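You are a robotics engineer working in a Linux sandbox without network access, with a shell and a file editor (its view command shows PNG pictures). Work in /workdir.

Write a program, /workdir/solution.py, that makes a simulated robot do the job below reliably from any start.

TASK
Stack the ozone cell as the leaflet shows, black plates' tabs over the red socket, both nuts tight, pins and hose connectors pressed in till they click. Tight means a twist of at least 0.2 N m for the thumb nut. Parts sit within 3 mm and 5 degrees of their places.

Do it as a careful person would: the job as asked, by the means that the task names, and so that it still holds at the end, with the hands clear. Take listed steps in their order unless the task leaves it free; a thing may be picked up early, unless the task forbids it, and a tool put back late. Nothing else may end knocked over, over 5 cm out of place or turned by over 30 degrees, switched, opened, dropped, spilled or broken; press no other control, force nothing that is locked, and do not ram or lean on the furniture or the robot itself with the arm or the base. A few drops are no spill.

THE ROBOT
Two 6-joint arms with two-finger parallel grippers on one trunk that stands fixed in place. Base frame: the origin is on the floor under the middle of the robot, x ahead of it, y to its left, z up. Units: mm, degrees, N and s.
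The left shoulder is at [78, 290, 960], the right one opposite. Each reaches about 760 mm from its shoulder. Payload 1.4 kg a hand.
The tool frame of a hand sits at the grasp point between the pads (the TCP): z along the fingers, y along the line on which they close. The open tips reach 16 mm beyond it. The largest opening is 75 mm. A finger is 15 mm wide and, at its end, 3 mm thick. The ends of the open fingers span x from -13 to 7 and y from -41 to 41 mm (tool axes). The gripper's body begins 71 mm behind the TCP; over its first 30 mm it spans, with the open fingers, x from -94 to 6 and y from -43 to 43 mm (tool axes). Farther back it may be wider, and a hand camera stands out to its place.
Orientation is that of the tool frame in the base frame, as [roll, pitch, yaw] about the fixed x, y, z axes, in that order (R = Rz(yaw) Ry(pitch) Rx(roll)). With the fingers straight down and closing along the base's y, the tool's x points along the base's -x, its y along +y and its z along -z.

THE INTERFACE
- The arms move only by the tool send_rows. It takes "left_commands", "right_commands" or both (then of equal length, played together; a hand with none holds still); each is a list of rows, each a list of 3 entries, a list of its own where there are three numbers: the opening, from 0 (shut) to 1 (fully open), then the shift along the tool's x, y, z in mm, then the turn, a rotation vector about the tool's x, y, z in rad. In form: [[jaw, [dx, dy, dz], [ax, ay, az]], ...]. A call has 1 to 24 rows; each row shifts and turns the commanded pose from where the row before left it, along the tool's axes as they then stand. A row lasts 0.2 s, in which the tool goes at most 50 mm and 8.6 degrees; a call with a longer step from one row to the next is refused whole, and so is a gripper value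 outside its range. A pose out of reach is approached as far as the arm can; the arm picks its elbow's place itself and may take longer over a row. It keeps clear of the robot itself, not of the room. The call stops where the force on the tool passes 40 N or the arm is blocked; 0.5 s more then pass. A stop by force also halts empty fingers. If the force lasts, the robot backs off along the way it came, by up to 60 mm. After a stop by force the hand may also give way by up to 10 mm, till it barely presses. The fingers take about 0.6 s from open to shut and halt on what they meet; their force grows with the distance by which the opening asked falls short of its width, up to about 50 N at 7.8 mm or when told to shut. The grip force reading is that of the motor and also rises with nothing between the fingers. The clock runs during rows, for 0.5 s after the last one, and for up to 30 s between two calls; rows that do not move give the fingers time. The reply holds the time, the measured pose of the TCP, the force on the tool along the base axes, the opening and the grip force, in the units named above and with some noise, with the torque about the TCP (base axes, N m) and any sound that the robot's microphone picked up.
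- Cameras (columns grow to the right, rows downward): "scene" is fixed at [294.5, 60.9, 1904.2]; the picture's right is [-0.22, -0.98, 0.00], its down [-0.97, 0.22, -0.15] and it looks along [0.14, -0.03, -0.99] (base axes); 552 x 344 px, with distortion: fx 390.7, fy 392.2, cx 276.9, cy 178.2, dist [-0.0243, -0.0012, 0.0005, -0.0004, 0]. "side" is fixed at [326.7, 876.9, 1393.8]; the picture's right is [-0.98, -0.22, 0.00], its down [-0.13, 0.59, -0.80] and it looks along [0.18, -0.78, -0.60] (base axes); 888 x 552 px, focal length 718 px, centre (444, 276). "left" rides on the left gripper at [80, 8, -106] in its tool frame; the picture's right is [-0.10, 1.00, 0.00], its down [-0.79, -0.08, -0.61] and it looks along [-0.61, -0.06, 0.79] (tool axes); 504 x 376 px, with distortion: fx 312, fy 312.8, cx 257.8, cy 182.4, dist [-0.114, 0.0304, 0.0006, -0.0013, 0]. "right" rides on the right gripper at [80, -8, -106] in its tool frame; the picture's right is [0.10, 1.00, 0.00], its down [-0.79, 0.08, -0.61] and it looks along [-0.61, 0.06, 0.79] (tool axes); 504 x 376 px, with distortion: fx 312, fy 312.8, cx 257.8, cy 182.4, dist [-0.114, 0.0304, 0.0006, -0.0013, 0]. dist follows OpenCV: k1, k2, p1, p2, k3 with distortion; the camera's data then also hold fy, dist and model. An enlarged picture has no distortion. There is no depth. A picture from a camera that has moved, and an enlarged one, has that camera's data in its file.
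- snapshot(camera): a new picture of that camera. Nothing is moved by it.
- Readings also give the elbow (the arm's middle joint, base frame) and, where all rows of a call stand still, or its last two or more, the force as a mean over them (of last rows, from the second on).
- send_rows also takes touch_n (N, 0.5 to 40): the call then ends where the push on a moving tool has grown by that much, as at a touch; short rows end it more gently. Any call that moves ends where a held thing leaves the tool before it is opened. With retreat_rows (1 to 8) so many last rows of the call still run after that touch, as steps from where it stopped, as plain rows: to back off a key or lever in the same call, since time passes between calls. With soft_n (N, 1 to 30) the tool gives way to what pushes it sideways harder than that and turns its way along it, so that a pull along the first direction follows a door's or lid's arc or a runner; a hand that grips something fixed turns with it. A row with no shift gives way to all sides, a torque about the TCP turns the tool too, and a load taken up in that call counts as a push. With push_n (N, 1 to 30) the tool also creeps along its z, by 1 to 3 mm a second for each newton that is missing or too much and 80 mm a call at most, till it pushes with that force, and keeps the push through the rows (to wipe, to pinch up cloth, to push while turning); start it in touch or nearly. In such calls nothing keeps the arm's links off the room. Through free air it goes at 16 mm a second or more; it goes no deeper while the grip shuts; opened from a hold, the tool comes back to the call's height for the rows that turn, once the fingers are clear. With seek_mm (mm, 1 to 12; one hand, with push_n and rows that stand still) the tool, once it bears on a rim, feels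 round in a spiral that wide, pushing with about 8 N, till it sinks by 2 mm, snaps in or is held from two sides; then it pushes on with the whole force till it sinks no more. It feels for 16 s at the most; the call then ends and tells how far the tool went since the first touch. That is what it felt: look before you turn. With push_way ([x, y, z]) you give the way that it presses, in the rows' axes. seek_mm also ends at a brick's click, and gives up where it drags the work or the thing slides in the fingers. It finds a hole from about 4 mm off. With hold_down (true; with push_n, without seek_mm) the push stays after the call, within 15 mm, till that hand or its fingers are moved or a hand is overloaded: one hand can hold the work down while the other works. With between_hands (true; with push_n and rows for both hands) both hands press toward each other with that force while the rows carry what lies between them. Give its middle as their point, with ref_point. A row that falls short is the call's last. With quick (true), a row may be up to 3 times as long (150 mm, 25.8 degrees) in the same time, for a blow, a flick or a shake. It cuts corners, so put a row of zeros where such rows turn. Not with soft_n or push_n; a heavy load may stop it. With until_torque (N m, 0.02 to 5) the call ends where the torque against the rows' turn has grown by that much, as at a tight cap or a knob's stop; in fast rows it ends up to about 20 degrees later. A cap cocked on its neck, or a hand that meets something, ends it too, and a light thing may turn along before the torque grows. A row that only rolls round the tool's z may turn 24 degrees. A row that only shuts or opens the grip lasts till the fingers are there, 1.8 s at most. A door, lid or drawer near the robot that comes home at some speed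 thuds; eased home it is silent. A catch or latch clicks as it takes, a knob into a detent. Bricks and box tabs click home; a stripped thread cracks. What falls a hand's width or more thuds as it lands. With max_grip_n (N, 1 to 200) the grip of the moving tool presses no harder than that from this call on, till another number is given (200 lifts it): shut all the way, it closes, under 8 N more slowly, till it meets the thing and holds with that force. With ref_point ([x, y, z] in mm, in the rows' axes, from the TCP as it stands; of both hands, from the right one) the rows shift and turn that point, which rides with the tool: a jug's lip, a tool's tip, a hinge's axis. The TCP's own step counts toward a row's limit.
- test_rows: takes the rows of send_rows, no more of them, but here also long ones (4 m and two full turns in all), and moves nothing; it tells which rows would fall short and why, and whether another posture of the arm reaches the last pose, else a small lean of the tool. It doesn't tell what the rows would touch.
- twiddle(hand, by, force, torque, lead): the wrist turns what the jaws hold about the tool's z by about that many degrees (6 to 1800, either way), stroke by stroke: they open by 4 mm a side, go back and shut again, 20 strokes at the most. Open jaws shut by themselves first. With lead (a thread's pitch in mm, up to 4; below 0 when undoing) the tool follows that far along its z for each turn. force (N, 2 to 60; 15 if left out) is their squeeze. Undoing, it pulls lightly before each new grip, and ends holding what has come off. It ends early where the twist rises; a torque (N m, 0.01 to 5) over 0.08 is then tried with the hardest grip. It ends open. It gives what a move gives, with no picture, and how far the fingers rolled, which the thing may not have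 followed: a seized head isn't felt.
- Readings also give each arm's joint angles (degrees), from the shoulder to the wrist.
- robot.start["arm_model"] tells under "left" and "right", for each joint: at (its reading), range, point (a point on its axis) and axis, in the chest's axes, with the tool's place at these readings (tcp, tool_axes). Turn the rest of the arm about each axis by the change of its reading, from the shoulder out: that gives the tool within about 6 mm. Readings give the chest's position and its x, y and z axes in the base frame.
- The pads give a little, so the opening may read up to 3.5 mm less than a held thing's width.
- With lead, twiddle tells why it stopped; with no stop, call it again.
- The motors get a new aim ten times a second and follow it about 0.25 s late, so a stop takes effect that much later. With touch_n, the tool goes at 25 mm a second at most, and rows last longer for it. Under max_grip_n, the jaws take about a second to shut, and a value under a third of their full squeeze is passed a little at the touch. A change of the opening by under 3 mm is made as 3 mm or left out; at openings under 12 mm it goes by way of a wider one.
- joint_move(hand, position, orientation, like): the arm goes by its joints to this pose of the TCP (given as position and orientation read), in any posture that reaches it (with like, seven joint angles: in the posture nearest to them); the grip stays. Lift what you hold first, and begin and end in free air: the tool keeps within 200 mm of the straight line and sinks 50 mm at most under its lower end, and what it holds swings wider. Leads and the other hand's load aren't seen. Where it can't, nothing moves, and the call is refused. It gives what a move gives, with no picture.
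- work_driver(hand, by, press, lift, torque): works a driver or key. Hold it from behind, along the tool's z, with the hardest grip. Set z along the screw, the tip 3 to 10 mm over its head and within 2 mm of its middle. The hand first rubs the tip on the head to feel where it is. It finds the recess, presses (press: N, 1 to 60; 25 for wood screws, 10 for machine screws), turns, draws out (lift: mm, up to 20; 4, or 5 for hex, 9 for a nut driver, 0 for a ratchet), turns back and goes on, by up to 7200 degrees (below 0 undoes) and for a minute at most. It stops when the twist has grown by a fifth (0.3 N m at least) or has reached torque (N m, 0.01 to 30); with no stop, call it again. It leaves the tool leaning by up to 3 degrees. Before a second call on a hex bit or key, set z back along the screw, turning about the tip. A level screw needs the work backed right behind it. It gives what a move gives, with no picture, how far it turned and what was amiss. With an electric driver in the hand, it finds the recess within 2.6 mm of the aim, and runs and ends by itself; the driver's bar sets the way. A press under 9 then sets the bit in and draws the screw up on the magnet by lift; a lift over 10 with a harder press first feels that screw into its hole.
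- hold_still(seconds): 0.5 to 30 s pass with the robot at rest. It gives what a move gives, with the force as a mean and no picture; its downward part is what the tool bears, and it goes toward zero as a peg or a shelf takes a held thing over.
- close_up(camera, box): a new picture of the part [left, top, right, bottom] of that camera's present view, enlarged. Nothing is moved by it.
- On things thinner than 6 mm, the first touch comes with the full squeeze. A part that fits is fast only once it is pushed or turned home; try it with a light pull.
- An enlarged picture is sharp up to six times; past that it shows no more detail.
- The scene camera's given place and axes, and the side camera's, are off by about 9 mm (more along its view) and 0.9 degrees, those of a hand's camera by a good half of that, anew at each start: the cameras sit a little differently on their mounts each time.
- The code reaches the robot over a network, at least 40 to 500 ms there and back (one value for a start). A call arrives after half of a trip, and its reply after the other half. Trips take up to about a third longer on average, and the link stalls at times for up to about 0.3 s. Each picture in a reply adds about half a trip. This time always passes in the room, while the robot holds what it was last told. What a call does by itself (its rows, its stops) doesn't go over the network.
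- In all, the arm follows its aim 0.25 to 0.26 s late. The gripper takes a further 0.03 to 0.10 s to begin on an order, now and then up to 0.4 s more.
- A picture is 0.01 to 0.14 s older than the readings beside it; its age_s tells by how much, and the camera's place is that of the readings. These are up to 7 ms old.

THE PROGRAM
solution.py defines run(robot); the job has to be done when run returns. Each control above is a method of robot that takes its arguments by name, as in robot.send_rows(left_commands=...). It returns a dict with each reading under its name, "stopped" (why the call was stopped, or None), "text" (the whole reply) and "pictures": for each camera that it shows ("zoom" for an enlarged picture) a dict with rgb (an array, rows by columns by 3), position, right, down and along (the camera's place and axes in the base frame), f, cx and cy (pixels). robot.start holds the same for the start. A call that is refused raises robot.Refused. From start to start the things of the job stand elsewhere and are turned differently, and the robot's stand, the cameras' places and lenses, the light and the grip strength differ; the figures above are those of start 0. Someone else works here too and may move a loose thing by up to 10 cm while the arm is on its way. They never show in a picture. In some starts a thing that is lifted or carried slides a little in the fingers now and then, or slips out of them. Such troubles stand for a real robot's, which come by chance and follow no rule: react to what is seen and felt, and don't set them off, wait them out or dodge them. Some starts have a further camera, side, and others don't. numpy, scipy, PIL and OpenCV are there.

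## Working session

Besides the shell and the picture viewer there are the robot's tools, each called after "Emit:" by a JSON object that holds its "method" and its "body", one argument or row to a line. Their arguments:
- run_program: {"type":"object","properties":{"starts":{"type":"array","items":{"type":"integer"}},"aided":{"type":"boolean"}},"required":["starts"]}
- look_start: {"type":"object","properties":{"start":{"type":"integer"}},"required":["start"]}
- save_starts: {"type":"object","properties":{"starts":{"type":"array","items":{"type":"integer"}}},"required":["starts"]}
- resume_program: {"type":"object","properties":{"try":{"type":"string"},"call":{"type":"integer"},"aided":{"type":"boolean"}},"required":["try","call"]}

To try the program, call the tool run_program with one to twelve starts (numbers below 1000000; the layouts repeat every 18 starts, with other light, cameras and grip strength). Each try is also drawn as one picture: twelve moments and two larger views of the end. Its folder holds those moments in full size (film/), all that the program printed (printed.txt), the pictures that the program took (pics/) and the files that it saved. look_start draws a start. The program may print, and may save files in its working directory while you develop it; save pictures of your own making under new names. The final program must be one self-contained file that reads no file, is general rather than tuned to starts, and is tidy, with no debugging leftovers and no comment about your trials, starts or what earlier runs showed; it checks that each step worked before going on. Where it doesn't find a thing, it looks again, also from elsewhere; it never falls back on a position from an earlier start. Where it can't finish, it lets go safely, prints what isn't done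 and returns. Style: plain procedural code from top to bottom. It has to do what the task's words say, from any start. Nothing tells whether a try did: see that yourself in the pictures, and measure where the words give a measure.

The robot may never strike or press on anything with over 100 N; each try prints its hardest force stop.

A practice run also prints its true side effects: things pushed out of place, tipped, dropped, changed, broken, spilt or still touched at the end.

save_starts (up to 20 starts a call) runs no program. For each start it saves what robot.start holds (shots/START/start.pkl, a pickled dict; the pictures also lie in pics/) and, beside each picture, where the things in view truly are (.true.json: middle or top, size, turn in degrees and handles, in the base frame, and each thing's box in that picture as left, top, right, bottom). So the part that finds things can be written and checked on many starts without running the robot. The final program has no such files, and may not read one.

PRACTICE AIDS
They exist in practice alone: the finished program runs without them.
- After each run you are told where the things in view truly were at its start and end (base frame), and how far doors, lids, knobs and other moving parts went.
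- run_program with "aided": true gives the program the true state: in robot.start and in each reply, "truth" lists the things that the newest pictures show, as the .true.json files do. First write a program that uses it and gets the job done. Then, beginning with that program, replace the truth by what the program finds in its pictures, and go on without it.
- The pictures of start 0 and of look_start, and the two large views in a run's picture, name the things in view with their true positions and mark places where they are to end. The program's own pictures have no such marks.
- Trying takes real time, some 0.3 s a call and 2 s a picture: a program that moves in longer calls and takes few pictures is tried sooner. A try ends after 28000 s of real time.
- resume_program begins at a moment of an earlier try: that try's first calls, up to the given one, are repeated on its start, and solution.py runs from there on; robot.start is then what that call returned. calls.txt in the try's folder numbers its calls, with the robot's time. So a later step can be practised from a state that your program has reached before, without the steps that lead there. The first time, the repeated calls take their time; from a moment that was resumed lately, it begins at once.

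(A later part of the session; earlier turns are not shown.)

```bash
cd /workdir && cat src/50_seeing.py
```

```text
# ---------------------------------------------------------------- keeping track of arms, cameras and things

# One Kalman filter holds the error of the overhead camera, each arm's fixed joint offsets, the part
# of them that changes with posture, its shoulder's shift, and each thing's pose (in base axes).
FIXED_SD = rad([1, 1.2, 1.5, 4, 3, 4])
DRIFT_SD = rad([0.2, 0.3, 0.3, 0.35, 0.35, 0.35])
PLAY_SD = rad([0.1, 0.05, 0.05, 0.06, 0.06, 0.1])
FIT_SD = np.r_[0.2, 0.2, 0.4, rad([0.25, 0.2, 0.12])]
RESTING = np.r_[0.4, rad([0.3, 0.3])]
OCCLUDERS = [[[7, 0, 17.5], [-10, 0, 17.5], [8.5, 3.5, 16], [-10, 3.5, 16], [9, 7.5, -14], [9, 0, -14],
              [-29, 0, -14], [-29, 7.5, -14]],
             [[9, 7.5, -14], [9, 0, -14], [-29, 0, -14], [-29, 7.5, -14], [9, 27, -56], [9, 0, -56],
              [-60, 0, -56], [-60, 27, -56]],
             [[9, 27, -56], [9, 0, -56], [-60, 0, -56], [-60, 27, -56], [9, 40, -75], [-95, 40, -69],
              [-95, 0, -69], [9, 0, -75]]]


def new_slot(sd):
    slot = len(S['x'])
    S['x'], S['P'] = np.r_[S['x'], np.zeros(len(sd))], np.pad(S['P'], (0, len(sd)))
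    S['P'][slot:, slot:] = np.diag(np.square(sd))
    return slot


def set_pose(thing, T, shift, turn=5.0, resting=RESTING):
    """Start afresh with a thing's pose, known to within shift mm and turn degrees."""
    i = slice(thing['slot'], thing['slot'] + 6)
    S['P'][i, :] = S['P'][:, i] = 0
    S['P'][i, i] = np.diag(np.square(np.r_[shift, shift, resting, rad(turn)]))
    thing['T'] = T


def add_thing(kind, T, shift, turn=5.0):
    thing = {'kind': kind, 'shape': SHAPE[kind], 'slot': new_slot(np.ones(6)), 'state': 'loose', 'doubtful': False,
             'failed': []}
    set_pose(thing, T, shift, turn)
    THINGS.append(thing)
    return thing


def things(*kinds, state=None):
    return [t for t in THINGS if t['kind'] in kinds and state in (None, t['state'])]


def moved_by(T, x):
    return pose(rotm(x[3:]) @ T[:3, :3], T[:3, 3] + x[:3])


def loosen(thing, sd):
    """A thing may have moved by about this much; a held one in the tool's axes, about the TCP."""
    i = slice(thing['slot'], thing['slot'] + 6)
    S['P'][i, i] += np.diag(np.square(sd))


def unsettle(shift, turn):
    """The base may have slid by about so many mm and degrees, with all that is on it."""
    base = things('base')[0]
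    J = np.zeros((len(S['x']), 3))
    for t in [base] + [t for t in THINGS if t['state'] in ('standing', 'set')]:
        J[t['slot'] + np.array([0, 1, 5]), [0, 1, 2]] = 1
        J[t['slot']:t['slot'] + 3, 2] = np.cross(UP, (t['T'] - base['T'])[:3, 3])
    S['P'] += J @ np.diag(np.square([shift, shift, rad(turn)])) @ J.T


def tool_motion(hand, q):
    """The tool's true pose, and its motion per unit of each state."""
    J, slot = np.zeros((6, len(S['x']))), ARM[hand]['slot']
    J[:, slot:slot + 15] = np.c_[np.tile(jacobian(hand, q + offsets(hand)), 2), np.eye(6, 3)]
    return true_pose(hand, q), J


def carried(J, arm):
    """The same motions, as seen at a point that lies so far from theirs."""
    return np.r_[J[:3] + np.cross(J[3:].T, arm).T, J[3:]]


def camera_of(pic):
    """The camera's true pose, and its motion per unit of each state."""
    if 'hand' not in pic:
        return moved_by(given_pose(pic), S['x'][:6]), np.eye(6, len(S['x']))
    T, J = tool_motion(pic['hand'], pic['q'])
    C = T @ ARM[pic['hand']]['mount']
    return C, carried(J, (C - T)[:3, 3])


def motion_of(thing):
    """A thing's motion per unit of each state; brings a held thing's pose up to date."""
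    if thing['state'] != 'held':
        return np.eye(6, len(S['x']), thing['slot'])
    T, J = tool_motion(thing['hand'], read_joints(thing['hand']))
    J[:, thing['slot']:thing['slot'] + 6] = np.kron(np.eye(2), T[:3, :3])
    thing['T'] = T @ thing['grip']
    return carried(J, (thing['T'] - T)[:3, 3])


def expected(pic, thing):
    """A thing's pose in the camera, and how it changes (along its own axes) with the states."""
    own, (C, J) = motion_of(thing), camera_of(pic)
    return inv(C) @ thing['T'], np.kron(np.eye(2), thing['T'][:3, :3].T) @ (own - carried(J, (thing['T'] - C)[:3, 3]))


def fit_spread(thing, T):
    """Errors of a fit that its edges don't show; a small thing's distance is the least sure."""
    sight = np.r_[inv(T)[:3, 3], 0, 0, 0] * (0.002 if thing['kind'] in ('base', *FLAT) else 0.008)
    return np.diag(FIT_SD ** 2) + np.outer(sight, sight)


def correct(dx):
    S['x'] = S['x'] + dx
    for t in THINGS:
        step = dx[t['slot']:t['slot'] + 6]
        if t['state'] == 'held':
            t['grip'] = pose(rotm(step[3:]), step[:3]) @ t['grip']
        else:
            t['T'] = moved_by(t['T'], step)


def absorb(pic, thing, seen, H):
    """Correct all states by a thing's pose as fitted in a picture, with information H."""
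    H = np.linalg.solve(np.eye(6) + H @ fit_spread(thing, seen), H)
    dx = np.zeros(len(S['x']))
    for _ in range(3):
        T, J = expected(pic, thing)
        K = S['P'] @ J.T @ np.linalg.solve(np.eye(6) + H @ J @ S['P'] @ J.T, H)
        step = K @ (twist(inv(T) @ seen) + J @ dx) - dx
        correct(step)
        dx += step
    P = S['P'] - K @ J @ S['P']
    S['P'] = (P + P.T) / 2


def absorb_touch(thing, z):
    """Correct all states by knowing that a held thing rests so high over the base."""
    base = things('base')[0]
    J = motion_of(thing)[2] - motion_of(base)[2]
    miss = z - (inv(base['T']) @ thing['T'])[2, 3]
    if abs(miss) < 3:
        K = S['P'] @ J / (J @ S['P'] @ J + 0.4 ** 2)
        correct(K * miss)
        S['P'] -= np.outer(K, J @ S['P'])


def age(hand, q):
    """Let the changing part of an arm's offsets fade with the way it has gone since its last picture."""
    arm = ARM[hand]
    way = norm(q - arm['seen at'])
    keep = np.exp(-way / rad(40))
    i = slice(arm['slot'] + 6, arm['slot'] + 12)
    S['x'][i] *= keep
    S['P'][i, :] *= keep
    S['P'][:, i] *= keep
    S['P'][i, i] += np.diag((1 - keep ** 2) * DRIFT_SD ** 2 + min(1.0, way / rad(0.5)) * PLAY_SD ** 2)
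    arm['seen at'] = q


def photo(hand, centre=None, span=None):
    """A picture from a hand; with a centre, enlarged to about span mm round that point."""
    arm = ARM[hand]
    if centre is None:
        pic = call_camera('snapshot', camera=hand)
    else:
        c = apply(inv(tool(hand) @ arm['mount']), centre)
        h, w = arm['lens']['rgb'].shape[:2]
        half = np.array([w, h]) / 2 * np.clip(span * arm['lens']['f'] / max(c[2], 30) / h, 0.25, 0.9)
        mid = np.clip(pixels(arm['lens'], c), half, [w, h] - half)
        pic = call_camera('close_up', camera=hand, box=[int(v) for v in np.r_[mid - half, mid + half]])
    pic.update(hand=hand, q=read_joints(hand))
    age(hand, pic['q'])
    back = inv(arm['mount'])
    for side in (-1, 1):
        for corners in OCCLUDERS:
            c = apply(back, finger(corners, side, width(hand)))
            c[:, 2] = np.maximum(c[:, 2], 15)
            hull = cv2.convexHull(pixels(pic, c).clip(-3000, 3000).round().astype(np.int32))
            cv2.fillConvexPoly(pic['free'], hull, 0)
    body = pixels(pic, apply(back, [[x, y, z] for x, z in ((10, -66), (-95, -66), (10, -95)) for y in (-60, 0, 60)]))
    cv2.fillConvexPoly(pic['free'], cv2.convexHull(body.clip(-3000, 3000).round().astype(np.int32)), 0)
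    pic['free'] = cv2.erode(pic['free'], np.ones((5, 5), np.uint8))
    return pic


def call_camera(name, **arguments):
    pictures = getattr(S['robot'], name)(**arguments)['pictures']
    return prepared(pictures['zoom' if name == 'close_up' else arguments['camera']])


def set_screens(pic, but):
    """Note which other things may hide edges in this picture."""
    back = inv(camera_of(pic)[0])
    for t in THINGS:
        motion_of(t)
    pic['screens'] = [(t['shape'], back @ t['T']) for t in THINGS
                      if t is not but and t['state'] != 'lost' and norm((t['T'] - but['T'])[:2, 3]) < 200]


def right_colour(pic, thing, T):
    """Whether a flat part, fitted at T, has its colour there: gaskets and plates have the same outline."""
    c = apply(T, [[x, y, THICK[thing['kind']]] for x in range(-66, 67, 12) for y in (-20, 20)])
    uv = pixels(pic, c)
    shows = sample(pic['free'], uv[None])[0] > 0
    for shape, U in pic['screens']:
        shows &= ~hidden(shape, inv(U)[:3, 3], apply(inv(U), c))
    if shows.sum() < 4:
        return True
    red, green, _ = np.median(sample(pic['rgb'], uv[None])[0][shows], axis=0)
    return (red > 1.4 * green) == (thing['kind'] == 'gasket')


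def locate(pic, thing, start=None):
    """Fit a resting thing near where it is expected: the share of its edges found, its pose and the information."""
    set_screens(pic, thing)
    T0, J = expected(pic, thing)
    spread = J @ S['P'] @ J.T + fit_spread(thing, T0)
    sd = np.sqrt(np.diag(spread))
    T = T0 if start is None else start
    upright = int(np.abs(thing['T'][2, :3]).argmax())
    level = [k for k in range(3) if k != upright]
    doubt = sd[level].max() + sd[3:][level].max() * (upright == 2) * norm(middle_of(thing['kind'], np.eye(4)))
    if start is None and doubt * pic['f'] / norm(T0[:3, 3]) > 2.5:
        turn = 0 if upright == 2 and len(turns_of(thing['kind'])) > 2 else 2 * int(min(1.5 * deg(sd[3 + upright]), 7))
        T = search(pic, thing['shape'], T0, min(3 * doubt, 35), turn, axes=level, about=upright)[0]
    T, share, count, H = fit(pic, thing['shape'], T, np.linalg.inv(spread), T0=T0)
    miss = twist(inv(T0) @ T)
    dbg_fit = S['last fit'] = (T, share, count, miss @ np.linalg.solve(spread, miss))
    likely = count >= 20 and miss @ np.linalg.solve(spread, miss) < 50
    return share * (likely and (thing['kind'] not in FLAT or right_colour(pic, thing, T))), T, H


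def observe(pic, thing, least=0.55, start=None):
    """Correct the states by a resting thing, if at least this share of its edges is found; gives the share."""
    share, T, H = locate(pic, thing, start)
    if share < least:
        return 0.0
    absorb(pic, thing, T, H / 2)
    return share


def in_view(pic, thing):
    set_screens(pic, thing)
    T = expected(pic, thing)[0]
    return norm(T[:3, 3]) < 420 and len(edge_points(pic, thing['shape'], T)[0]) > (60 if thing['kind'] in FLAT else 22)


def observe_all(pic, but=None):
    """Correct the states by all resting things in a picture, the large ones first; gives those that were found."""
    top = sorted(things(*FLAT, state='set'), key=lambda t: t['T'][2, 3])[-2:]
    resting = things(*FLAT, state='loose') + top + things('base') + things('nut', 'bush', state='loose')
    return [t for t in resting if t is not but and in_view(pic, t) and observe(pic, t, 0.5 if t['kind'] == 'base' and top else 0.7)]


def likely_poses(pic, shape, T, spread, count):
    """Search the four ways in which a spread of the pose T moves a shape most in the picture; gives the best poses."""
    P, uv, n = edge_points(pic, shape, T, 9)
    root = np.linalg.cholesky(spread)
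    flow = np.array([(pixels(pic, apply(nudged(T, e / 100), P)) - uv).ravel() * 100 for e in root.T])
    ways, sizes, _ = np.linalg.svd(flow, full_matrices=False)
    steps = 4.5 * np.sqrt(len(P)) / sizes[:4]
    grid = np.array(np.meshgrid(*[np.arange(-(3.3 // s), 3.3 // s + 1) * s for s in steps])).reshape(4, -1).T
    grid = grid[norm(grid, axis=1) < 3.6]
    maps = edge_maps(pic['gx'], pic['gy'], pic['free'], 3)
    way = np.round(np.arctan2(n[:, 1], n[:, 0]) * 8 / np.pi).astype(int) % 8
    score = []
    for some in np.array_split(grid, len(grid) // 2000 + 1):
        U = (uv + (some @ ways[:, :4].T @ flow).reshape(len(some), -1, 2)).round().astype(int)
        score += list(maps[way, U[..., 1].clip(0, maps.shape[1] - 1), U[..., 0].clip(0, maps.shape[2] - 1)].mean(1))
    score, poses = np.array(score), []
    for _ in range(count):
        best = grid[score.argmax()]
        poses.append(nudged(T, root @ ways[:, :4] @ best))
        score[norm((grid - best) / steps, axis=1) < 2.5] = 0
    return poses


def get_bearings(pic):
    """With the arm's errors still unknown, find all large things in view as one shape. True where that worked."""
    group = [t for t in things('base', *FLAT, state='loose') if in_view(pic, t)]
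    if not group:
        return False
    lead = max(group, key=lambda t: len(edge_points(pic, t['shape'], expected(pic, t)[0])[0]))
    shape = [('part', t['shape'], inv(lead['T']) @ t['T']) for t in group]
    T0, J = expected(pic, lead)
    spread = J @ S['P'] @ J.T + fit_spread(lead, T0)
    pic['screens'] = []
    fits = []
    for T in likely_poses(pic, shape, T0, spread, 8):
        T, share, count, _ = fit(pic, shape, T, np.linalg.inv(spread), spans=(10, 8, 6, 4, 3, 2), T0=T0)
        if all(right_colour(pic, t, T @ part[2]) for t, part in zip(group, shape) if t['kind'] in FLAT):
            fits.append((share ** 2 * count, T))
    return bool(fits) and observe(pic, lead, 0.65, start=max(fits, key=lambda f: f[0])[1]) > 0


def blue_patch(pic, thing):
    """The pixels of the blue patch that is likeliest to be this connector."""
    red, _, blue = cv2.GaussianBlur(pic['rgb'].astype(np.float32) + 10, (0, 0), 1.5).transpose(2, 0, 1)
    tint, back = np.log(blue / red), inv(camera_of(pic)[0])
    mask = (tint > np.percentile(tint, 99.5) * 0.6 + 0.15).astype(np.uint8)
    for other in things('connector'):
        c = apply(back @ other['T'], points_of(other['shape']))
        if other is not thing and other['state'] != 'lost' and c[:, 2].min() > 50:
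            cv2.fillConvexPoly(mask, cv2.convexHull(pixels(pic, c).round().astype(np.int32)), 0)
    mask = cv2.morphologyEx(cv2.morphologyEx(mask, cv2.MORPH_OPEN, np.ones((5, 5))), cv2.MORPH_CLOSE, np.ones((11, 11)))
    _, labels, stats, middles = cv2.connectedComponentsWithStats(mask)
    off = norm(middles - pixels(pic, apply(back, middle_of('connector', thing['T']))), axis=1)
    return np.argwhere(labels == np.argmax(np.r_[0, (stats[:, 4] / (1 + (off / 80) ** 2))[1:]]))[:, ::-1]


def connector_pose(pic, thing):
    """How a connector lies, at whatever slant: its shape is fitted to its blue patch from several starts."""
    patch, C = blue_patch(pic, thing), camera_of(pic)[0]
    sight = C[:3, :3] @ unit(np.r_[(patch.mean(0) - [pic['cx'], pic['cy']]) / pic['f'], 1])
    along = C[:3, :2] @ np.linalg.eigh(np.cov(patch.T))[1][:, 1]
    along = unit(along - sight * (along @ sight))
    middle = C[:3, 3] + sight * norm(middle_of('connector', thing['T']) - C[:3, 3])
    set_screens(pic, thing)
    fits = []
    for a in rad([-55, -30, 0, 30, 55, 125, 150, 180, 210, 235]):
        axis = along * np.cos(a) + sight * np.sin(a)
        T = inv(C) @ pose(rz(np.arctan2(axis[1], axis[0])) @ ry(np.arccos(axis[2])), middle - 24 * axis)
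        fits.append(fit(pic, thing['shape'], T, [12, 12, 12, 0.35, 0.35, 0.01], spans=(12, 9, 6, 4, 3, 2, 1.5, 1.5)))
    return C @ max(fits, key=lambda f: f[1] * np.sqrt(f[2]))[0]


def begin(robot):
    S.clear(), ARM.clear(), THINGS.clear()
    S.update(robot=robot, reply=robot.start, snaps=0, placed={}, x=np.zeros(0), P=np.zeros((0, 0)))
    new_slot(np.r_[8, 8, 12, rad([0.8, 0.8, 0.8])])
    for hand, side in SIDE.items():
        lens = robot.start['pictures'][hand]
        q = read_joints(hand)
        mount = pose((inv(reading(hand)) @ given_pose(lens))[:3, :3], [80, 8 * side, -106.5])
        slot = new_slot(np.r_[FIXED_SD, DRIFT_SD, 6, 6, 6])
        # The readings are nearly true in position at a working pose, so the shift mostly undoes the offsets there.
        mix = np.eye(len(S['x']))
        mix[slot + 12:, slot:slot + 6] = -jacobian(hand, rad([0, 35, 90, 55, 0, 0]))[:3]
        S['P'] = mix @ S['P'] @ mix.T
        ARM[hand] = {'slot': slot, 'seen at': q, 'jaw': 1.0, 'held': None, 'learnt': False, 'trim': np.zeros(6),
                     'lens': lens, 'mount': fit_mount(prepared(lens), mount, width(hand))[0]}
        resync(hand)
```

```bash
cd /workdir && cat src/60_planning.py
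```

```text
# ---------------------------------------------------------------- room for the hand

def solid_points(s, step=None):
    """The corners of a box or rod; with a step, points all over it."""
    if s[0] == 'box':
        axes = [np.linspace(a, b, 2 + (int((b - a) / step) if step else 0)) for a, b in zip(s[1], s[2])]
        P = np.array(np.meshgrid(*axes)).reshape(3, -1).T
        return P[((P == s[1]) | (P == s[2])).any(1)]
    if s[0] == 'rod':
        heights = np.linspace(s[4], s[5], 2 + (int((s[5] - s[4]) / step) if step else 0))
        return np.concatenate([circle(*s[1:4], z, step or 8)[0] for z in heights])
    return np.zeros((0, 3))


def points_of(shape, step=10):
    return np.concatenate([solid_points(s, step) for s in shape])


def map_cells(P):
    return (P[..., :2] - CORNER) / CELL


def height_maps(but=None, built=False):
    """Height of whatever stands on the table, four times over, widened more and more; if built, with the whole stack."""
    heights = np.full(CELLS, TABLE, np.float32)
    if 'easel' in S:
        B = things('base')[0]['T']
        inside = cv2.fillConvexPoly(np.zeros(CELLS, np.uint8), map_cells(apply(B, S['easel']))[:, ::-1].astype(np.int32), 1)
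        behind = S['easel'][:, 1].max() - apply(inv(B), level_grid(TABLE)[inside > 0])[:, 1]
        heights[inside > 0] = TABLE + 8 + 1.3 * behind
    solids = [apply(t['T'], solid_points(s)) for t in THINGS if t is not but and t['state'] in ('loose', 'standing', 'set')
              for s in t['shape'] if s[0] in ('box', 'rod')]
    solids += [apply(base_pose(), solid_points(s)) for s in SHAPE['stack'] if built]
    for P in sorted(solids, key=lambda P: P[:, 2].max()):
        cv2.fillConvexPoly(heights, cv2.convexHull(map_cells(P)[:, ::-1].round().astype(np.int32)), float(P[:, 2].max()))
    return np.array([cv2.dilate(heights, cv2.getStructuringElement(cv2.MORPH_ELLIPSE, (n, n))) for n in (3, 7, 11, 19)])


def height_under(maps, level, P):
    cells = map_cells(P).round().astype(int)
    return maps[level, cells[..., 0].clip(0, CELLS[0] - 1), cells[..., 1].clip(0, CELLS[1] - 1)]


# A finger in slices: z, its rear x and its thickness.
SLICES = [(16.5, -8.7, 2.5), (8, -14, 3.5), (0, -19, 4.5), (-7, -23, 5.5), (-14, -27, 6.5), (-23, -32, 11),
          (-32, -38, 15), (-42, -48, 19), (-52, -66, 24), (-62, -90, 25)]


def hand_points(hand, opening, shut=None):
    """Points over the hand, in the tool's axes, and which of them are fingertips."""
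    F = np.array([[x, t, z] for z, rear, thick in SLICES for t in (0, thick)
                  for x in np.linspace(rear, 7, 2 + int((7 - rear) / 11))])
    fingers = [finger(F, side, opening) for side in (-1, 1)]
    if shut is not None:
        fingers += [finger(F[F[:, 2] > -10], side, shut) for side in (-1, 1)]
    camera = apply(pose(ry(-0.657), (80, 8 * SIDE[hand], -106)), points_of([box(-11, 11, -12, 12, -22, 0)], 14))
    body = points_of([box(-94, 6, -43, 43, -101, -71), box(0, 78, -6, 6, -121, -110), rod(-44, 36, -200, -110)], 14)
    P = np.concatenate(fingers + [camera, body])
    return P, P[:, 2] > -20


def headroom(maps, Ts, P, tips):
    """How far points could sink from each pose: keeping just clear, and keeping well clear."""
    out = []
    for some in np.array_split(Ts.astype(np.float32), len(Ts) // 100 + 1):
        W = P.astype(np.float32) @ some[:, :3, :3].transpose(0, 2, 1) + some[:, None, :3, 3]
        out.append([(W[..., 2] - height_under(maps, np.where(tips, *levels), W) - np.where(tips, 0, above)).min(1)
                    for levels, above in (((0, 2), 4), ((1, 3), 10))])
    return np.concatenate(out, axis=1)


def off_body(Ts):
    """How far balls round the camera, the gripper and the wrist stay from the robot's own stand and trunk."""
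    x, y, z = np.moveaxis(Ts[..., :3, :] @ np.array([[80, 0, -106, 1], [-42, 0, -52, 1], [20, 0, -244, 1]]).T, -2, 0)
    gap = np.minimum(np.hypot(np.maximum(x - 173, 0), np.maximum(z - 864, 0)), np.maximum(x - 80, 0))
    return (np.hypot(gap, np.maximum(np.abs(y) - 330, 0)) - [10, 62, 87]).min(-1)


def strain(hand, Ts):
    """What it costs the arm to take these poses; infinite where it cannot with some play left."""
    q = true_joints(hand, Ts)
    spare = deg(np.minimum(q - JOINT_LOW, JOINT_HIGH - q))
    spare[..., 0] = np.minimum(deg(q[..., 0]) * SIDE[hand] + 75, spare[..., 0])
    spare[..., 2] = np.minimum(deg(q[..., 2]) - 30, spare[..., 2])
    cost = (np.maximum([12, 12, 22, 12, 14, 14] - spare, 0) ** 2 / 6).sum(-1)
    cost = cost + np.maximum(240 - norm((Ts[..., :3, 3] - shoulder(hand))[..., :2], axis=-1), 0)
    gap = off_body(Ts)
    return np.where((spare.min(-1) > 5) & (gap > 10), cost + 3 * np.maximum(30 - gap, 0), np.inf)


# ---------------------------------------------------------------- ways to hold the parts

PAD = np.array([[6, 0, 16], [-8.7, 0, 16.8], [-42, 0, -40], [8, 0, -40]])


def pad_point(lean, height):
    """The middle of a leaning pad, so high over its lowest corner."""
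    P = PAD @ ry(-lean).T
    level = P[:, 2].max() - height
    cuts = [a + (b - a) * (level - a[2]) / (b[2] - a[2]) for a, b in zip(P, np.roll(P, 1, 0))
            if (a[2] - level) * (b[2] - level) < 0]
    return ry(lean) @ np.mean(cuts, axis=0)


def grip(at, turn, lean, cant, across, height, cost, gap=6.5, frame=np.eye(4), pad=None):
    """A grip across a part: the fingers touch it at the point at, so high over their tips.

    With a positive lean the camera's side of the hand is the lower one. Angles are in degrees.
    """
    R = rz(rad(turn)) @ rx(rad(cant)) @ np.diag([-1.0, 1.0, -1.0]) @ ry(rad(-lean))
    pad = pad_point(rad(lean), height + across / 2 * np.tan(rad(abs(cant)))) if pad is None else pad
    G = pose(R, at - R @ pad)
    lowest = min(apply(G, finger(PAD[:2], side, across))[:, 2].min() for side in (-1, 1))
    return {'G': frame @ G, 'across': across, 'opening': across + 2 * gap, 'below': max(-lowest, 0), 'cost': cost, 'rough': False}


LEANS = range(-35, 56, 5)
LEVEL = pose(ry(-np.pi / 2))


def lean_cost(lean):
    return abs(lean) / 2 + 3 * max(lean - 40, 0)


def good_grips(kind):
    """Grips that hold a part well enough to fit it."""
    out = []
    if kind in FLAT[1:3]:
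        out += [grip([x, 0, 1], turn, lean, cant, 52, 6, lean_cost(lean) + abs(x - 6) / 4 + 3 * abs(cant))
                for turn in (0, 180) for lean in LEANS for x in (-36, -18, 0, 18, 36) for cant in (-5, 0, 5)]
        out += [grip([0, 0, 1], turn, lean, 0, 52, 0.7, 60 + 4 * abs(lean - 3)) for turn in (0, 180) for lean in range(-15, 16, 5)]
    if kind == 'gasket':
        out += [grip([x, y, 2.5], 0, lean, cant, 10, height, lean_cost(lean) + abs(x) / 4 + 3 * abs(cant) + 15 * (height < 3))
                for x in (-24, -12, 0, 12, 24) for y in (-21, 21) for lean in LEANS for cant in (-5, 0, 5)
                for height in (2.2, 6.5)]
    if kind == 'end plate':
        out += [grip([x, 0, 6], 0, lean, cant, 52, 5.7, lean_cost(lean) + abs(x) / 4 + 4 * abs(cant))
                for lean in LEANS for x in (-36, -18, 0, 18, 36) for cant in (-5, 0, 5)]
        out += [grip([0, 0, 15.5], 90, lean, 0, 58, 3.2, 40 + lean_cost(lean)) for lean in LEANS]
    for gap, extra in ((7, 0), (4, 15)):
        if kind == 'bush':
            out += [grip([0, 0, 6], 0, lean, 0, 18, 5.5, lean_cost(lean) + extra, gap) for lean in LEANS]
        if kind == 'nut':
            out += [grip([0, 0, 11], 0, lean, 0, 26, 8, lean_cost(lean) + extra, gap) for lean in LEANS]
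        if kind.endswith('pin'):
            out += [grip([0, 0, 72], 0, lean, 0, 15, 0, 1.5 * abs(lean - 8) + extra, gap, pad=np.array([-2, 0, 6]))
                    for lean in range(-75, 76, 5)]
            out += [grip([70, 0, 0], turn, lean, 0, 15, 6.2, 120 + abs(45 - abs(lean)) + extra, gap, LEVEL)
                    for turn in (0, 180) for lean in LEANS]
        if kind == 'connector':
            out += [grip([24, 0, 0], turn, lean, 0, 16, height, abs(45 - abs(lean)) + extra + 6 * (6.7 - height), gap, LEVEL)
                    for turn in (0, 180) for lean in LEANS for height in (6.7, 4.5, 3)]
        if kind == 'standing connector':
            out += [grip([0, 0, 42], 0, lean, 0, 12.8, 6.5, 1.5 * abs(lean - 3) + extra, gap) for lean in LEANS]
    return out


def rough_grips(kind):
    """Grips that only do to take a part out of an awkward place and lay it down elsewhere."""
    out = []
    if kind == 'gasket':
        out += [grip([x, y, 2.5], 90, lean, cant, 29, height, 20 + lean_cost(lean) + 2 * abs(cant) + 15 * (height < 3) + 2 * abs(y), 5)
                for x in (-60.5, 60.5) for y in (-7, 0, 7) for lean in LEANS for cant in (-10, -5, 0, 5, 10) for height in (2.2, 6.5)]
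        out += [grip([x, y, 2.5], 0, lean, cant, 10, 3.5, 90 + lean_cost(lean) + abs(x) / 4 + abs(cant), 5)
                for x in (-20, 0, 20) for y in (-21, 21) for lean in range(-30, 31, 15) for cant in (-45, -35, -25, 25, 35, 45)]
    if kind in ('nut', 'bush'):
        at, across = (11, 26) if kind == 'nut' else (6, 18)
        out += [grip([0, 0, at], 0, lean, cant, across, height, 30 + lean_cost(lean) + abs(cant) - 5 * height, 5.5)
                for lean in LEANS[8:] for cant in (-16, -8, 0, 8, 16) for height in (1.5, 4)]
    if kind == 'connector':
        out += [grip([23.75, y, 0], 90, lean, cant, 47.5, height, 30 + lean_cost(lean) + 3 * (abs(cant) + abs(y)) + 4 * (6 - height), 6, LEVEL)
                for lean in LEANS for cant in (-6, 0, 6) for y in (-3, 0, 3) for height in (6, 3.5)]
        out += [grip([x, 0, 0], turn, lean, 0, across, height, 40 + lean_cost(lean) + 4 * (6 - height), gap, LEVEL)
                for x, across in ((6, 8), (42, 10.5)) for turn in (0, 180) for lean in LEANS[::2] for height in (6, 3) for gap in (3.5, 6)]
    return [dict(g, rough=True) for g in out]


def grips_for(kind):
    if ('grips', kind) not in S:
        S['grips', kind] = good_grips(kind) + rough_grips(kind)
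    return S['grips', kind]


def turns_of(kind):
    """The turns about its z axis that leave a part the same."""
    count = {'gasket': 2, 'end plate': 2, 'black plate': 1, 'grey plate': 1, 'base': 1}.get(kind, 24)
    return np.array([pose(rz(2 * np.pi * k / count)) for k in range(count)])


def rate(hand, kind, grips, spot, maps, taking):
    """For each grip: the cost of taking the part from a spot or leaving it there, the best grip pose, and the drop."""
    G = turns_of(kind)[None] @ np.array([g['G'] for g in grips])[:, None]
    Ts = spot['T'] @ G
    slope = deg(np.arcsin(np.abs(Ts[..., 2, 1]).clip(0, 1)))
    cost = strain(hand, Ts) + (0 if kind in FLAT else np.where(slope < 32, slope, np.inf))
    Ts[..., 2, 3] += spot['rise']
    cost = np.maximum(cost, strain(hand, Ts))
    Ts[..., 2, 3] -= spot['rise']
    if 'host' in spot:
        # With its side of the hand low, the camera sees a part edge-on and can't tell how far off it is.
        lean = deg(np.arcsin(-Ts[..., 2, 0].clip(-1, 1)))
        cost = cost + (8 * np.maximum(lean - 30, 0) if kind in ('nut', 'bush') else 1.5 * np.maximum(lean - 40, 0))
    drop = np.zeros(cost.shape)
    sizes = np.array([(g['opening'], g['across']) for g in grips])
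    for size in np.unique(sizes, axis=0):
        m = (sizes == size).all(1)[:, None] & np.isfinite(cost)
        if m.any():
            narrow, wide = headroom(maps, Ts[m], *hand_points(hand, *size))
            drop[m] = np.maximum(-narrow, 0)
            cost[m] += np.clip(-wide - drop[m], 0, 8) * 2
    if not taking and spot['solid']:
        drop = np.maximum(drop, np.array([g['below'] for g in grips])[:, None])
    if taking:
        cost = np.where(drop <= (0.8 if kind in FLAT else 2.5), cost + 30 * np.maximum(drop - 0.8, 0), np.inf)
    else:
        cost = np.where(drop <= spot['slack'], cost + 1.5 * np.maximum(drop - 6, 0), np.inf)
    i, j = np.arange(len(grips)), cost.argmin(1)
    return cost[i, j], G[i, j], drop[i, j]


# ---------------------------------------------------------------- planning how a part gets to its place

RELAY_COST = 70.0


def spot_at(T, rise=15.0, slack=10.0, solid=False, cost=0.0):
    """A place for a part: how far it is lifted off, how far it may drop onto it, and whether that has a full floor."""
    return {'T': T, 'rise': rise, 'slack': slack, 'solid': solid, 'cost': cost}


def lying(kind):
    """How a part lies on the table, with its middle over the origin."""
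    if kind in PINS:
        return pose(ry(np.pi / 2 - 0.078), (-50, 0, 2.9))
    return pose(ry(np.pi / 2), (-21.5, 0, 8)) if kind == 'connector' else np.eye(4)


def spare_spots(thing, maps):
    """Free places where a part can be laid down to be taken anew."""
    kind, spots = thing['kind'], []
    P = points_of(thing['shape'], 8)
    if kind in FLAT:
        for rack in things('rack', 'small rack'):
            for y in np.arange(-124.5, 125, 41.5) if rack['kind'] == 'rack' else [0]:
                spots += [spot_at(rack['T'] @ flat(0, y, 17, turn)) for turn in (0, np.pi)[:3 - len(turns_of(kind))]]
    lie = lying(kind)
    turns = rad(np.arange(0, {'bush': 1, 'nut': 1, 'gasket': 180, 'end plate': 180}.get(kind, 360), 30))
    B = base_pose()
    for x in range(-495, 496, 45):
        for y in range(-160, 241, 40):
            p = apply(B, [x, y, 0])
            if cv2.pointPolygonTest(S['mat'], (x, y), True) > (85 if kind in FLAT else 50):
                spots += [spot_at(flat(p[0], p[1], TABLE, yaw_of(B) + turn) @ lie, cost=10) for turn in turns]
    spots = [s for s in spots if height_under(maps, 3, apply(s['T'], P)).max() < apply(s['T'], P)[:, 2].min() + 1.5]
    room = cv2.distanceTransform((maps[0] <= TABLE).astype(np.uint8), cv2.DIST_L2, 3)[None] * CELL
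    for spot in spots * (kind not in FLAT):
        spot['cost'] += max(45 - height_under(room, 0, apply(spot['T'], P)).min(), 0)
    return spots


def reachable(hand, spot):
    return 150 < reach_to(hand, spot['T'][:3, 3]) < 780


def failures(thing, hand, g):
    """How often a move with much the same grip has gone wrong for this part."""
    return sum(m['hand'] == hand and m['grip']['across'] == g['across'] and m['grip']['G'][2, :3] @ g['G'][2, :3] > 0.98
               for m in thing['failed'] if 'grip' in m)


def plan(thing, goal, T=None, most=2, away=None):
    """The cheapest way to bring a part to the goal, laying it down on the way if need be: cost and first move.

    With away, a point, the part is to be laid down in any case, well off that point.
    """
    kind, maps = thing['kind'], height_maps(thing)
    grips = grips_for(kind)
    own = np.array([[g['cost'] + 50 * max(failures(thing, hand, g) - 1, 0) for g in grips] for hand in SIDE])
    start = spot_at(thing['T'] if T is None else T, 40 if kind in PINS else 12)

    def rated(spot, taking, among, maps=maps):
        cost, G, drop = np.full((2, len(grips)), np.inf), np.zeros((2, len(grips), 4, 4)), np.zeros((2, len(grips)))
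        for k, hand in enumerate(SIDE):
            i = np.flatnonzero(among[k])
            if len(i) and reachable(hand, spot):
                cost[k, i], G[k, i], drop[k, i] = rate(hand, kind, [grips[n] for n in i], spot, maps, taking)
        return cost, G, drop

    def move(spot, there, after):
        total = take[0] + there[0] + own + spot['cost'] + after
        k, i = np.unravel_index(total.argmin(), total.shape)
        return total[k, i], {'hand': list(SIDE)[k], 'grip': dict(grips[i], G=take[1][k, i]), 'spot': spot,
                             'turned': there[1][k, i], 'drop': there[2][k, i], 'final': spot is goal}

    def cheapest(cost, count):
        return np.isfinite(cost) & (cost <= np.sort(cost, axis=1)[:, [min(count, len(grips) - 1)]])

    everything = np.ones((2, len(grips)), bool)
    take, leave = rated(start, True, everything), rated(goal, False, everything & [not g['rough'] for g in grips])
    best = move(goal, leave, 0.0 if away is None else np.inf)
    if best[0] < RELAY_COST + 30 or most == 0 or thing['T'][2, 2] > 0.7 and kind in PLUGS or np.isinf(take[0]).all() or np.isinf(leave[0]).all():
        return best
    spots = spare_spots(thing, maps)
    for spot in spots * (away is not None):
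        spot['cost'] += max(250 - norm(spot['T'][:3, 3] - away), 0)
    first = [rated(s, False, cheapest(take[0] + own, 80)) for s in spots]
    later = height_maps(thing, away is not None)
    last = np.array([(rated(s, True, cheapest(leave[0] + own, 80), later)[0] + leave[0] + own).min() for s in spots])
    best = min([best] + [move(s, there, RELAY_COST + rest) for s, there, rest in zip(spots, first, last)], key=lambda m: m[0])
    if np.isfinite(best[0]) or most == 1:
        return best
    ends = [n for n in np.argsort(last)[:30] if np.isfinite(last[n])]
    onward = np.min([rated(spots[n], False, everything)[0] + last[n] for n in ends] + [own * everything + np.inf], axis=0)
    costs = [move(s, there, 0.0)[0] for s, there in zip(spots, first)]
    return min([best] + [move(spots[n], first[n], 2 * RELAY_COST + (rated(spots[n], True, everything)[0] + own + onward).min())
                         for n in np.argsort(costs)[:60]], key=lambda m: m[0])


def plan_drag(thing, way, distance):
    """How fingertips hook behind a flat part to draw it so far along the level direction way: cost and move."""
    T, best = thing['T'], (np.inf, None)
    P = points_of(thing['shape'], 8)
    around, without = height_maps(), height_maps(thing)
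    if any((height_under(without, 1, apply(T, P) + way * d) > T[2, 3] + 1.5).any() for d in np.arange(10, distance + 9, 8)):
        return best
    edge = apply(T, [6 * (thing['kind'] in FLAT[1:3]), 0, 0]) - way * 26
    yaw = np.arctan2(-way[1], -way[0])
    for hand in SIDE:
        styles = [(lean, 0, 0, opening) for lean in range(0, 51, 5) for opening in (66, 40)]
        styles += [(lean, aside, roll, 0) for lean in range(30, 66, 5) for aside in (-30, -15, 0, 15, 30) for roll in (-90, 90)]
        for lean, aside, roll, opening in styles:
            R = downward(yaw + rad(aside + roll), rad(lean), yaw + rad(aside))
            points, tips = hand_points(hand, opening)
            low = points[tips] @ R.T
            floor = low[:, 2].min()
            deep = min(6.0, T[2, 3] - TABLE - 0.9)
            touching = low[low[:, 2] < floor + deep + P[:, 2].max() + 2]
            start = pose(R, edge - way * (8 + (touching @ way).max()) - UP * (floor + deep))
            poses = np.array([shifted(start, way * d) for d in np.linspace(0, distance + 8, 8)])
            cost = strain(hand, poses).max() + lean / 2 + 40 * (opening == 0) + 10 * (opening < 50) + abs(aside)
            if cost < best[0] and headroom(without, poses, points, tips)[0].min() > -0.5 \
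                    and headroom(around, poses[:1], points, tips)[0].min() > -0.5:
                best = (cost, {'hand': hand, 'hook': inv(T) @ start, 'opening': opening, 'shift': way * distance})
    return best


def best_move(thing, goal):
    """As plan, but a flat part that lies too far out may be drawn nearer first."""
    best = plan(thing, goal, most=1)
    if best[0] > 60 and thing['kind'] in FLAT:
        T = thing['T']
        rack = [r for r in things('rack') if (np.abs((inv(r['T']) @ T)[:2, 3]) < [40, 170]).all() and T[2, 3] > TABLE + 10]
        way = rack[0]['T'][:3, 1] if rack else T[:3, 1]
        way = way * np.sign(way @ (np.array([60, 0, 0]) - T[:3, 3]))
        if rack or T[2, 3] < TABLE + 5:
            for distance in (42, 83, 125, 166, 249):
                if rack and abs(apply(inv(rack[0]['T']), T[:3, 3] + way * distance)[1]) > 135:
                    break
                cost, move = plan_drag(thing, way, distance)
                if cost + 40 < best[0]:
                    total = cost + 40 + distance / 10 + plan(thing, goal, shifted(T, way * distance), most=1)[0]
                    best = min(best, (total, move), key=lambda m: m[0])
    return best if np.isfinite(best[0]) else plan(thing, goal)


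def goal_of(kind, slot=0, level=0.0):
    """Where a part is to end: slot is +1 on the red socket's side and -1 on the other."""
    host = things('base')[0]
    B = host['T']
    if kind in FLAT:
        spot = spot_at(B @ flat(0, 0, level, np.pi * (kind == 'grey plate')), STUD_Z + 10 - level, min(32, 69 - level), True)
    elif kind == 'bush':
        spot = spot_at(B @ flat(slot * STUD_X, 0, level), STUD_Z + 10 - level, 10)
    elif kind == 'nut':
        spot = spot_at(B @ flat(slot * STUD_X, 0, 82), 26, 0.5)
    elif kind == 'connector':
        host = (things('end plate', state='set') + [host])[0]
        top = raised(B, level - 12) if host['kind'] == 'base' else host['T']
        spot = spot_at(top @ flat(slot * PORT_X * np.sign(top[:3, 0] @ B[:3, 0]), 0, 10), 36, 0.5)
    else:
        spot = spot_at(B @ flat(slot * SOCKET_X, 0, SOCKET_Z - 4), 60, 0.5)
    return {**spot, 'host': host, 'on host': inv(host['T']) @ spot['T']}
```

```bash
cd /workdir && cat src/70_handling.py
```

```text
# ---------------------------------------------------------------- getting about

def travel(hand, q):
    """Go to these joints, rising as far as it takes to pass over everything, and swinging out round the robot's body."""
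    arm, maps = ARM[hand], height_maps()
    P, tips = hand_points(hand, width(hand))
    if arm['held'] is not None:
        P = np.r_[P, apply(arm['held']['grip'], points_of(arm['held']['shape']))]
    heights = np.array([forward(hand, end)[2, 3] for end in (arm['q'], q)])
    for swing in rad([0, 20, 40]):
        for lift in (0, 20, 40, 60, 80, 100, 130, 160, 200, 250):
            up, over = (risen(hand, end, dz) for end, dz in zip((arm['q'], q), np.maximum(heights.min() + lift - heights, 0)))
            share = np.linspace(0, 1, int(deg(np.abs(over - up).max() + 2 * swing) / 1.5) + 2)
            way = up + np.outer(share, over - up)
            way[:, 0] += SIDE[hand] * swing * np.sin(np.pi * share)
            if headroom(maps, np.array([true_pose(hand, step) for step in way]), P, np.zeros(len(P), bool))[1].min() > 6:
                break
        if passable(hand, [*way[np.linspace(0, len(way) - 1, 20).astype(int)], q]):
            break
    else:
        raise Trouble(f'the {hand} arm finds no way past the body')
    path = []
    for a, b in ((arm['q'], up), (over, q)):
        path.append([*np.linspace(a, b, int(norm((forward(hand, a) - forward(hand, b))[:3, 3]) / 22) + 2)[1:], b])
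    play(hand, path[0] + list(way[::4]) * bool(swing) + [over] + path[1] + [q])


def park(hand, swing=75):
    """Fold an arm away to its side."""
    q = rad([swing * SIDE[hand], -5, 105, 80, 0, 0])
    if np.abs(ARM[hand]['q'] - q).max() > 0.01:
        travel(hand, q)


def parked(hand):
    return ARM[hand]['q'][0] * SIDE[hand] > rad(70)


def use(hand):
    if not parked(OTHER[hand]):
        park(OTHER[hand])


def viewpoints(hand, target, distance=230):
    """Tool poses from which the hand's camera has the target in full view, the easiest first."""
    maps, way = height_maps(), bearing(hand, target)
    sight = ARM[hand]['mount'][:3, :3] @ unit(np.array([0, -0.15, 1]))
    Ts = []
    for lean in range(0, 61, 15):
        for roll in range(-90, 91, 30):
            R = downward(way + rad(roll), rad(lean), way)
            if (R @ sight)[2] < -0.55:
                Ts.append(pose(R, target - R @ (ARM[hand]['mount'][:3, 3] + sight * distance)))
    Ts = np.array(Ts)
    cost = strain(hand, Ts) + 40 * (Ts[:, :3, :3] @ sight)[:, 2]
    cost[headroom(maps, Ts, *hand_points(hand, 75))[1] < 25] = np.inf
    return [Ts[i] for i in np.argsort(cost) if np.isfinite(cost[i])]


def learn_arm(hand):
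    """Look at the rack and the base from several sides, which tells how the arm truly lies."""
    use(hand)
    jaws(hand, 75)
    base = things('base')[0]['T']
    rack = min(things('rack'), key=lambda r: reach_to(hand, r['T'][:3, 3]))['T']
    targets = [apply(rack, [0, 0, 17]), apply(rack, [0, 0, 17]), apply(base, [0, 0, 30]), apply(base, [0, 0, 30])]
    before = S['x'].copy(), S['P'].copy(), [t['T'] for t in THINGS]
    S['lessons'] = S.get('lessons', 0) + 1
    found, last = [], None
    for k, target in enumerate(targets[::-1] if S['lessons'] > 2 else targets):
        views = viewpoints(hand, target, 230 if found else 280)[:8]
        if not views:
            continue
        last = views[0] if k % 2 == 0 or last is None else min(views, key=lambda T: T[:3, 0] @ last[:3, 0])
        travel(hand, joints_for(hand, last))
        pic = photo(hand)
        if found or get_bearings(pic):
            found += [t['kind'] for t in observe_all(pic)]
        dbg('learn', hand, len(found), deg(offsets(hand)), pic=pic)
    if len(found) < 3 or 'base' not in found and reach_to(hand, base[:3, 3]) < 650:
        S['x'], S['P'] = before[:2]
        for thing, T in zip(THINGS, before[2]):
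            thing['T'] = T
        raise Trouble(f'the {hand} camera does not find the parts')
    ARM[hand]['learnt'] = True


# ---------------------------------------------------------------- taking a part

def look_at(hand, thing):
    """Find a resting thing from where the hand is."""
    pic = photo(hand)
    observe_all(pic, but=thing)
    if thing['kind'] not in FLAT:
        pic = photo(hand, middle_of(thing['kind'], thing['T']), 130 if thing['kind'] in PINS else 110)
    found = observe(pic, thing, 0.5)
    if not found:
        loosen(thing, np.r_[8, 8, 0, 0, 0, rad(6)])
        found = observe(pic, thing, 0.65)
    dbg('look', thing['kind'], S['last fit'][1:], thing['T'][:3, 3], pic=pic)
    if not found:
        thing['state'] = 'lost'
        raise Trouble(f'the {thing["kind"]} is not where it was')


def ways_of_lying(kind, T):
    """Poses that a part found from above may truly have, each with the spread of its height and tilt."""
    x, y, _ = middle_of(kind, T)
    free = np.r_[5, rad([7, 7])]
    if kind in FLAT:
        level = [flat(x, y, z, yaw_of(T)) for z in (TABLE, TABLE + 17)]
        tilts = [pose(rotm(rad(v)), (0, 0, 9)) for v in ([0, 0, 0], [0, 8, 0], [0, -8, 0], [16, 0, 0], [-16, 0, 0])]
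        return [(U, RESTING) for U in level] + [(U @ tilt, free) for U in level for tilt in tilts]
    if kind in PLUGS and abs(T[2, 2]) < 0.7:
        turns = np.arctan2(T[1, 2], T[0, 2]) + np.array([0, np.pi][:1 + (kind == 'connector')])
        ways = [(flat(x, y, TABLE, a) @ pose(p=(9 * (kind in PINS), 0, 0)) @ lying(kind), RESTING) for a in turns]
        return ways + [(U, free) for U in [T, end_for_end(T)][:len(turns)]]
    return [(T, RESTING)] + [(T @ pose(rx(np.pi), (0, 0, 16)), RESTING)] * (kind == 'nut')


def inspect(thing):
    """Look closely at a part to see just how it lies; False where it is not found."""
    kind, target = thing['kind'], middle_of(thing['kind'], thing['T'])
    thing['doubtful'] = False
    views = [(hand, T) for hand in sorted(SIDE, key=lambda h: reach_to(h, target)) for T in viewpoints(hand, target, 200)[:1]]
    if not views:
        return True
    hand, view = views[0]
    use(hand)
    jaws(hand, 75)
    travel(hand, joints_for(hand, view))
    pic = photo(hand)
    observe_all(pic, but=thing)
    if kind not in FLAT:
        pic = photo(hand, target, 130)
    fits = []
    for T, resting in ways_of_lying(kind, thing['T']):
        set_pose(thing, T, 8, 9, resting)
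        share, seen, H = locate(pic, thing)
        fits.append((share - 0.06 * (resting is not RESTING), T, resting, seen, H))
    share, T, resting, seen, H = max(fits, key=lambda f: f[0])
    set_pose(thing, T, 8, 9, resting)
    if share > 0.45:
        absorb(pic, thing, seen, H / 2)
    else:
        thing['state'] = 'lost'
    dbg('inspect', kind, [f[0] for f in fits], thing['T'][:3, 3], thing['T'][:3, 2], pic=pic)
    return share > 0.45


def slips_of(thing):
    """Ways in which a part may have slid or turned between the fingers."""
    slides = [pose(p=ry(a) @ [r, 0, 0]) for r in (3, 7) for a in np.arange(6) * np.pi / 3]
    if thing['kind'] in PINS:
        return [pose(p=thing['grip'][:3, 2] * r) for r in (3, -3, 7, -7)]
    rolls = [pose(rx(rad(a))) for a in (-12, 12) if thing['kind'] == 'gasket']
    return rolls + [pose(ry(rad(a))) for a in (-8, 8, -18, 18)] + slides


def measure(pic, thing, slips, good):
    """Find how a part sits in the fingers, trying these slips till a good share of its edges fits; True where it shows."""
    set_screens(pic, thing)
    T0, J = expected(pic, thing)
    prior = np.linalg.inv(J @ S['P'] @ J.T + fit_spread(thing, T0))
    best = (0.0,)
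    for slip in [np.eye(4)] + slips:
        start = T0 @ inv(thing['grip']) @ slip @ thing['grip']
        T, share, count, H = fit(pic, thing['shape'], start, prior, spans=(9, 6, 4, 3, 2, 1.5, 1.5), T0=T0)
        miss = twist(inv(T0) @ T)
        best = max(best, (share * (count > 20) - 0.01 * miss @ prior @ miss, share, T, H), key=lambda b: b[0])
        if best[0] > good:
            break
    G = thing['grip']
    if best[0] > 0.4:
        absorb(pic, thing, best[2], best[3] / 2)
        thing['share'] = best[1]
    dbg('held', thing['kind'], best[:2], count, twist(thing['grip'] @ inv(G)) * [1, 1, 1, 57, 57, 57], width(thing['hand']))
    return best[0] > 0.4


def off_pads(T):
    """The steepest way up that lies in the plane of the pads, per mm of height."""
    way = UP - T[:3, 1] * T[2, 1]
    return way / way[2]


def lower_onto(hand, T, height, points, tolerance=1.5):
    """Bring the tool down to T from so high over it; gives how far above T it ends."""
    hover(hand, shifted(T, off_pads(T) * (height - 3)), 3, points, tolerance, tries=4)
    line(hand, T, 3)
    for _ in range(4):
        short = tool(hand)[2, 3] - T[2, 3]
        if short < 0.8 or S['reply'][hand + '_force'][2] > 5:
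            break
        sink(hand, min(short + 0.3, 6), 1)
    return tool(hand)[2, 3] - T[2, 3]


def can_take(thing, hand, g):
    T = (thing['T'] @ g['G'])[None]
    room = headroom(height_maps(thing), T, *hand_points(hand, g['opening'], g['across']))[0, 0]
    return room > -2.5 and np.isfinite(strain(hand, T)[0])


def take(thing, move):
    """Grip a part; False, with nothing touched, where it turns out to lie so differently that the move needs planning anew."""
    hand, g = move['hand'], move['grip']
    arm, planned = ARM[hand], thing['T'] @ g['G']
    use(hand)
    jaws(hand, g['opening'])
    top = apply(thing['T'], points_of(thing['shape']))[:, 2].max()
    tips = np.concatenate([finger(PAD[:2], side, g['opening']) for side in (-1, 1)])
    height = top - apply(planned, tips)[:, 2].min() + 4
    travel(hand, risen(hand, joints_for(hand, shifted(planned, (off_pads(planned) - UP) * height)), height + 25))
    look_at(hand, thing)
    T = thing['T'] @ g['G']
    if norm((T - planned)[:3, 3]) > 4 and thing['state'] == 'loose' and not can_take(thing, hand, g):
        return False
    short = lower_onto(hand, T, height, tips)
    dbg('down', short, (tool(hand) - T)[:3, 3], S['reply'][hand + '_force'])
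    if short > 3:
        raise Trouble(f'the fingers do not get down beside the {thing["kind"]}')
    grip = inv(tool(hand)) @ thing['T']
    held = jaws(hand, 0)
    if not 0.6 * g['across'] < held < g['across'] + 3:
        raise Trouble(f'the fingers missed the {thing["kind"]}')
    grip[1, 3] = inv(g['G'])[1, 3]
    thing.update(grip=grip, hand=hand, state='held', across=held, share=1.0, home=thing['T'], move=move)
    set_pose(thing, thing['T'], 0.5, 0.5)
    arm['held'] = thing
    if move['final']:
        spot = move['spot']
        move['place'] = spot['on host'] @ inv(spot['T']) @ same_way(thing['kind'], spot['T'], spot['T'] @ move['turned'] @ grip)
    return True


def lift(hand):
    rise(hand, 12, 3)
    rise(hand, 35 if ARM[hand]['held']['kind'] in PINS else 20)
    still_held(hand)


def still_held(hand):
    if width(hand) < 0.7 * ARM[hand]['held']['across']:
        raise Trouble(f'the {ARM[hand]["held"]["kind"]} has slipped out')


def let_go(hand, opening, T, state):
    """Open the fingers; the part is expected to come to rest at T."""
    thing = ARM[hand]['held']
    jaws(hand, opening)
    set_pose(thing, T, 1.0 if state == 'set' else 4.0, 1.0 if state == 'set' else 4.0)
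    thing['state'], ARM[hand]['held'] = state, None


def same_way(kind, T, like):
    """Of the poses that are all one for this part, that nearest to the pose like."""
    return max(T @ turns_of(kind), key=lambda U: np.trace(U[:3, :3].T @ like[:3, :3]))


def lay_down(move):
    hand, g = move['hand'], move['grip']
    thing = ARM[hand]['held']
    T = raised(move['spot']['T'] @ move['turned'], move['drop'] + 0.5)
    travel(hand, risen(hand, joints_for(hand, T), 30))
    still_held(hand)
    look_at_work(hand, True)
    place = same_way(thing['kind'], move['spot']['T'], T @ thing['grip'])
    T = raised(T, raised(place, move['drop'] + 0.5)[2, 3] - (T @ thing['grip'])[2, 3])
    lower_onto(hand, T, 14, np.zeros((1, 3)), 2.5)
    lying = tool(hand) @ thing['grip']
    let_go(hand, g['opening'], pose(place[:3, :3], np.r_[lying[:2, 3], place[2, 3]]), 'loose')
    if abs(T[2, 1]) > 0.2:
        line(hand, shifted(T, off_pads(T) * 18), 4)
    rise(hand, 30, 5)


def put_aside(hand):
    """Lay what a hand holds on a free place where it is easy to reach."""
    thing = ARM[hand]['held']
    maps, g = height_maps(thing), dict(thing['move']['grip'], G=inv(thing['grip']))
    moves = []
    for spot in spare_spots(thing, maps):
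        cost, turned, drop = (v[0] for v in rate(hand, thing['kind'], [g], spot, maps, False))
        moves.append((cost + spot['cost'] + abs(reach_to(hand, spot['T'][:3, 3]) - 400) / 5,
                      {'hand': hand, 'grip': g, 'spot': spot, 'turned': turned, 'drop': drop}))
    lay_down(min(moves, key=lambda m: m[0])[1])


def drag(thing, move):
    """Hook the fingertips behind a flat part and draw it nearer."""
    hand = move['hand']
    use(hand)
    jaws(hand, move['opening'])
    travel(hand, risen(hand, joints_for(hand, thing['T'] @ move['hook']), 45))
    look_at(hand, thing)
    T = raised(thing['T'] @ move['hook'], -1.5)
    hover(hand, T, 12, np.zeros((1, 3)), 2.0, tries=4)
    sink(hand, tool(hand)[2, 3] - T[2, 3])
    way, length = unit(move['shift']), norm(move['shift']) + 8
    for d in np.r_[13, 20, np.linspace(30, length, int(length / 22) + 1)]:
        goal = shifted(T, way * d)
        line(hand, goal, 4)
        dbg('drag', d, (tool(hand) - goal)[:3, 3], S['reply'][hand + '_force'])
        retrim(hand, 0.8, rad(4))
    drawn = (tool(hand) - T)[:3, 3] @ way - 8
    ARM[hand]['trim'] /= 2
    line(hand, shifted(aim(hand), UP * 8 - way * 8), 4)
    ARM[hand]['trim'] = np.zeros(6)
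    rise(hand, 30)
    set_pose(thing, shifted(thing['T'], way * drawn), 6, 4)
```

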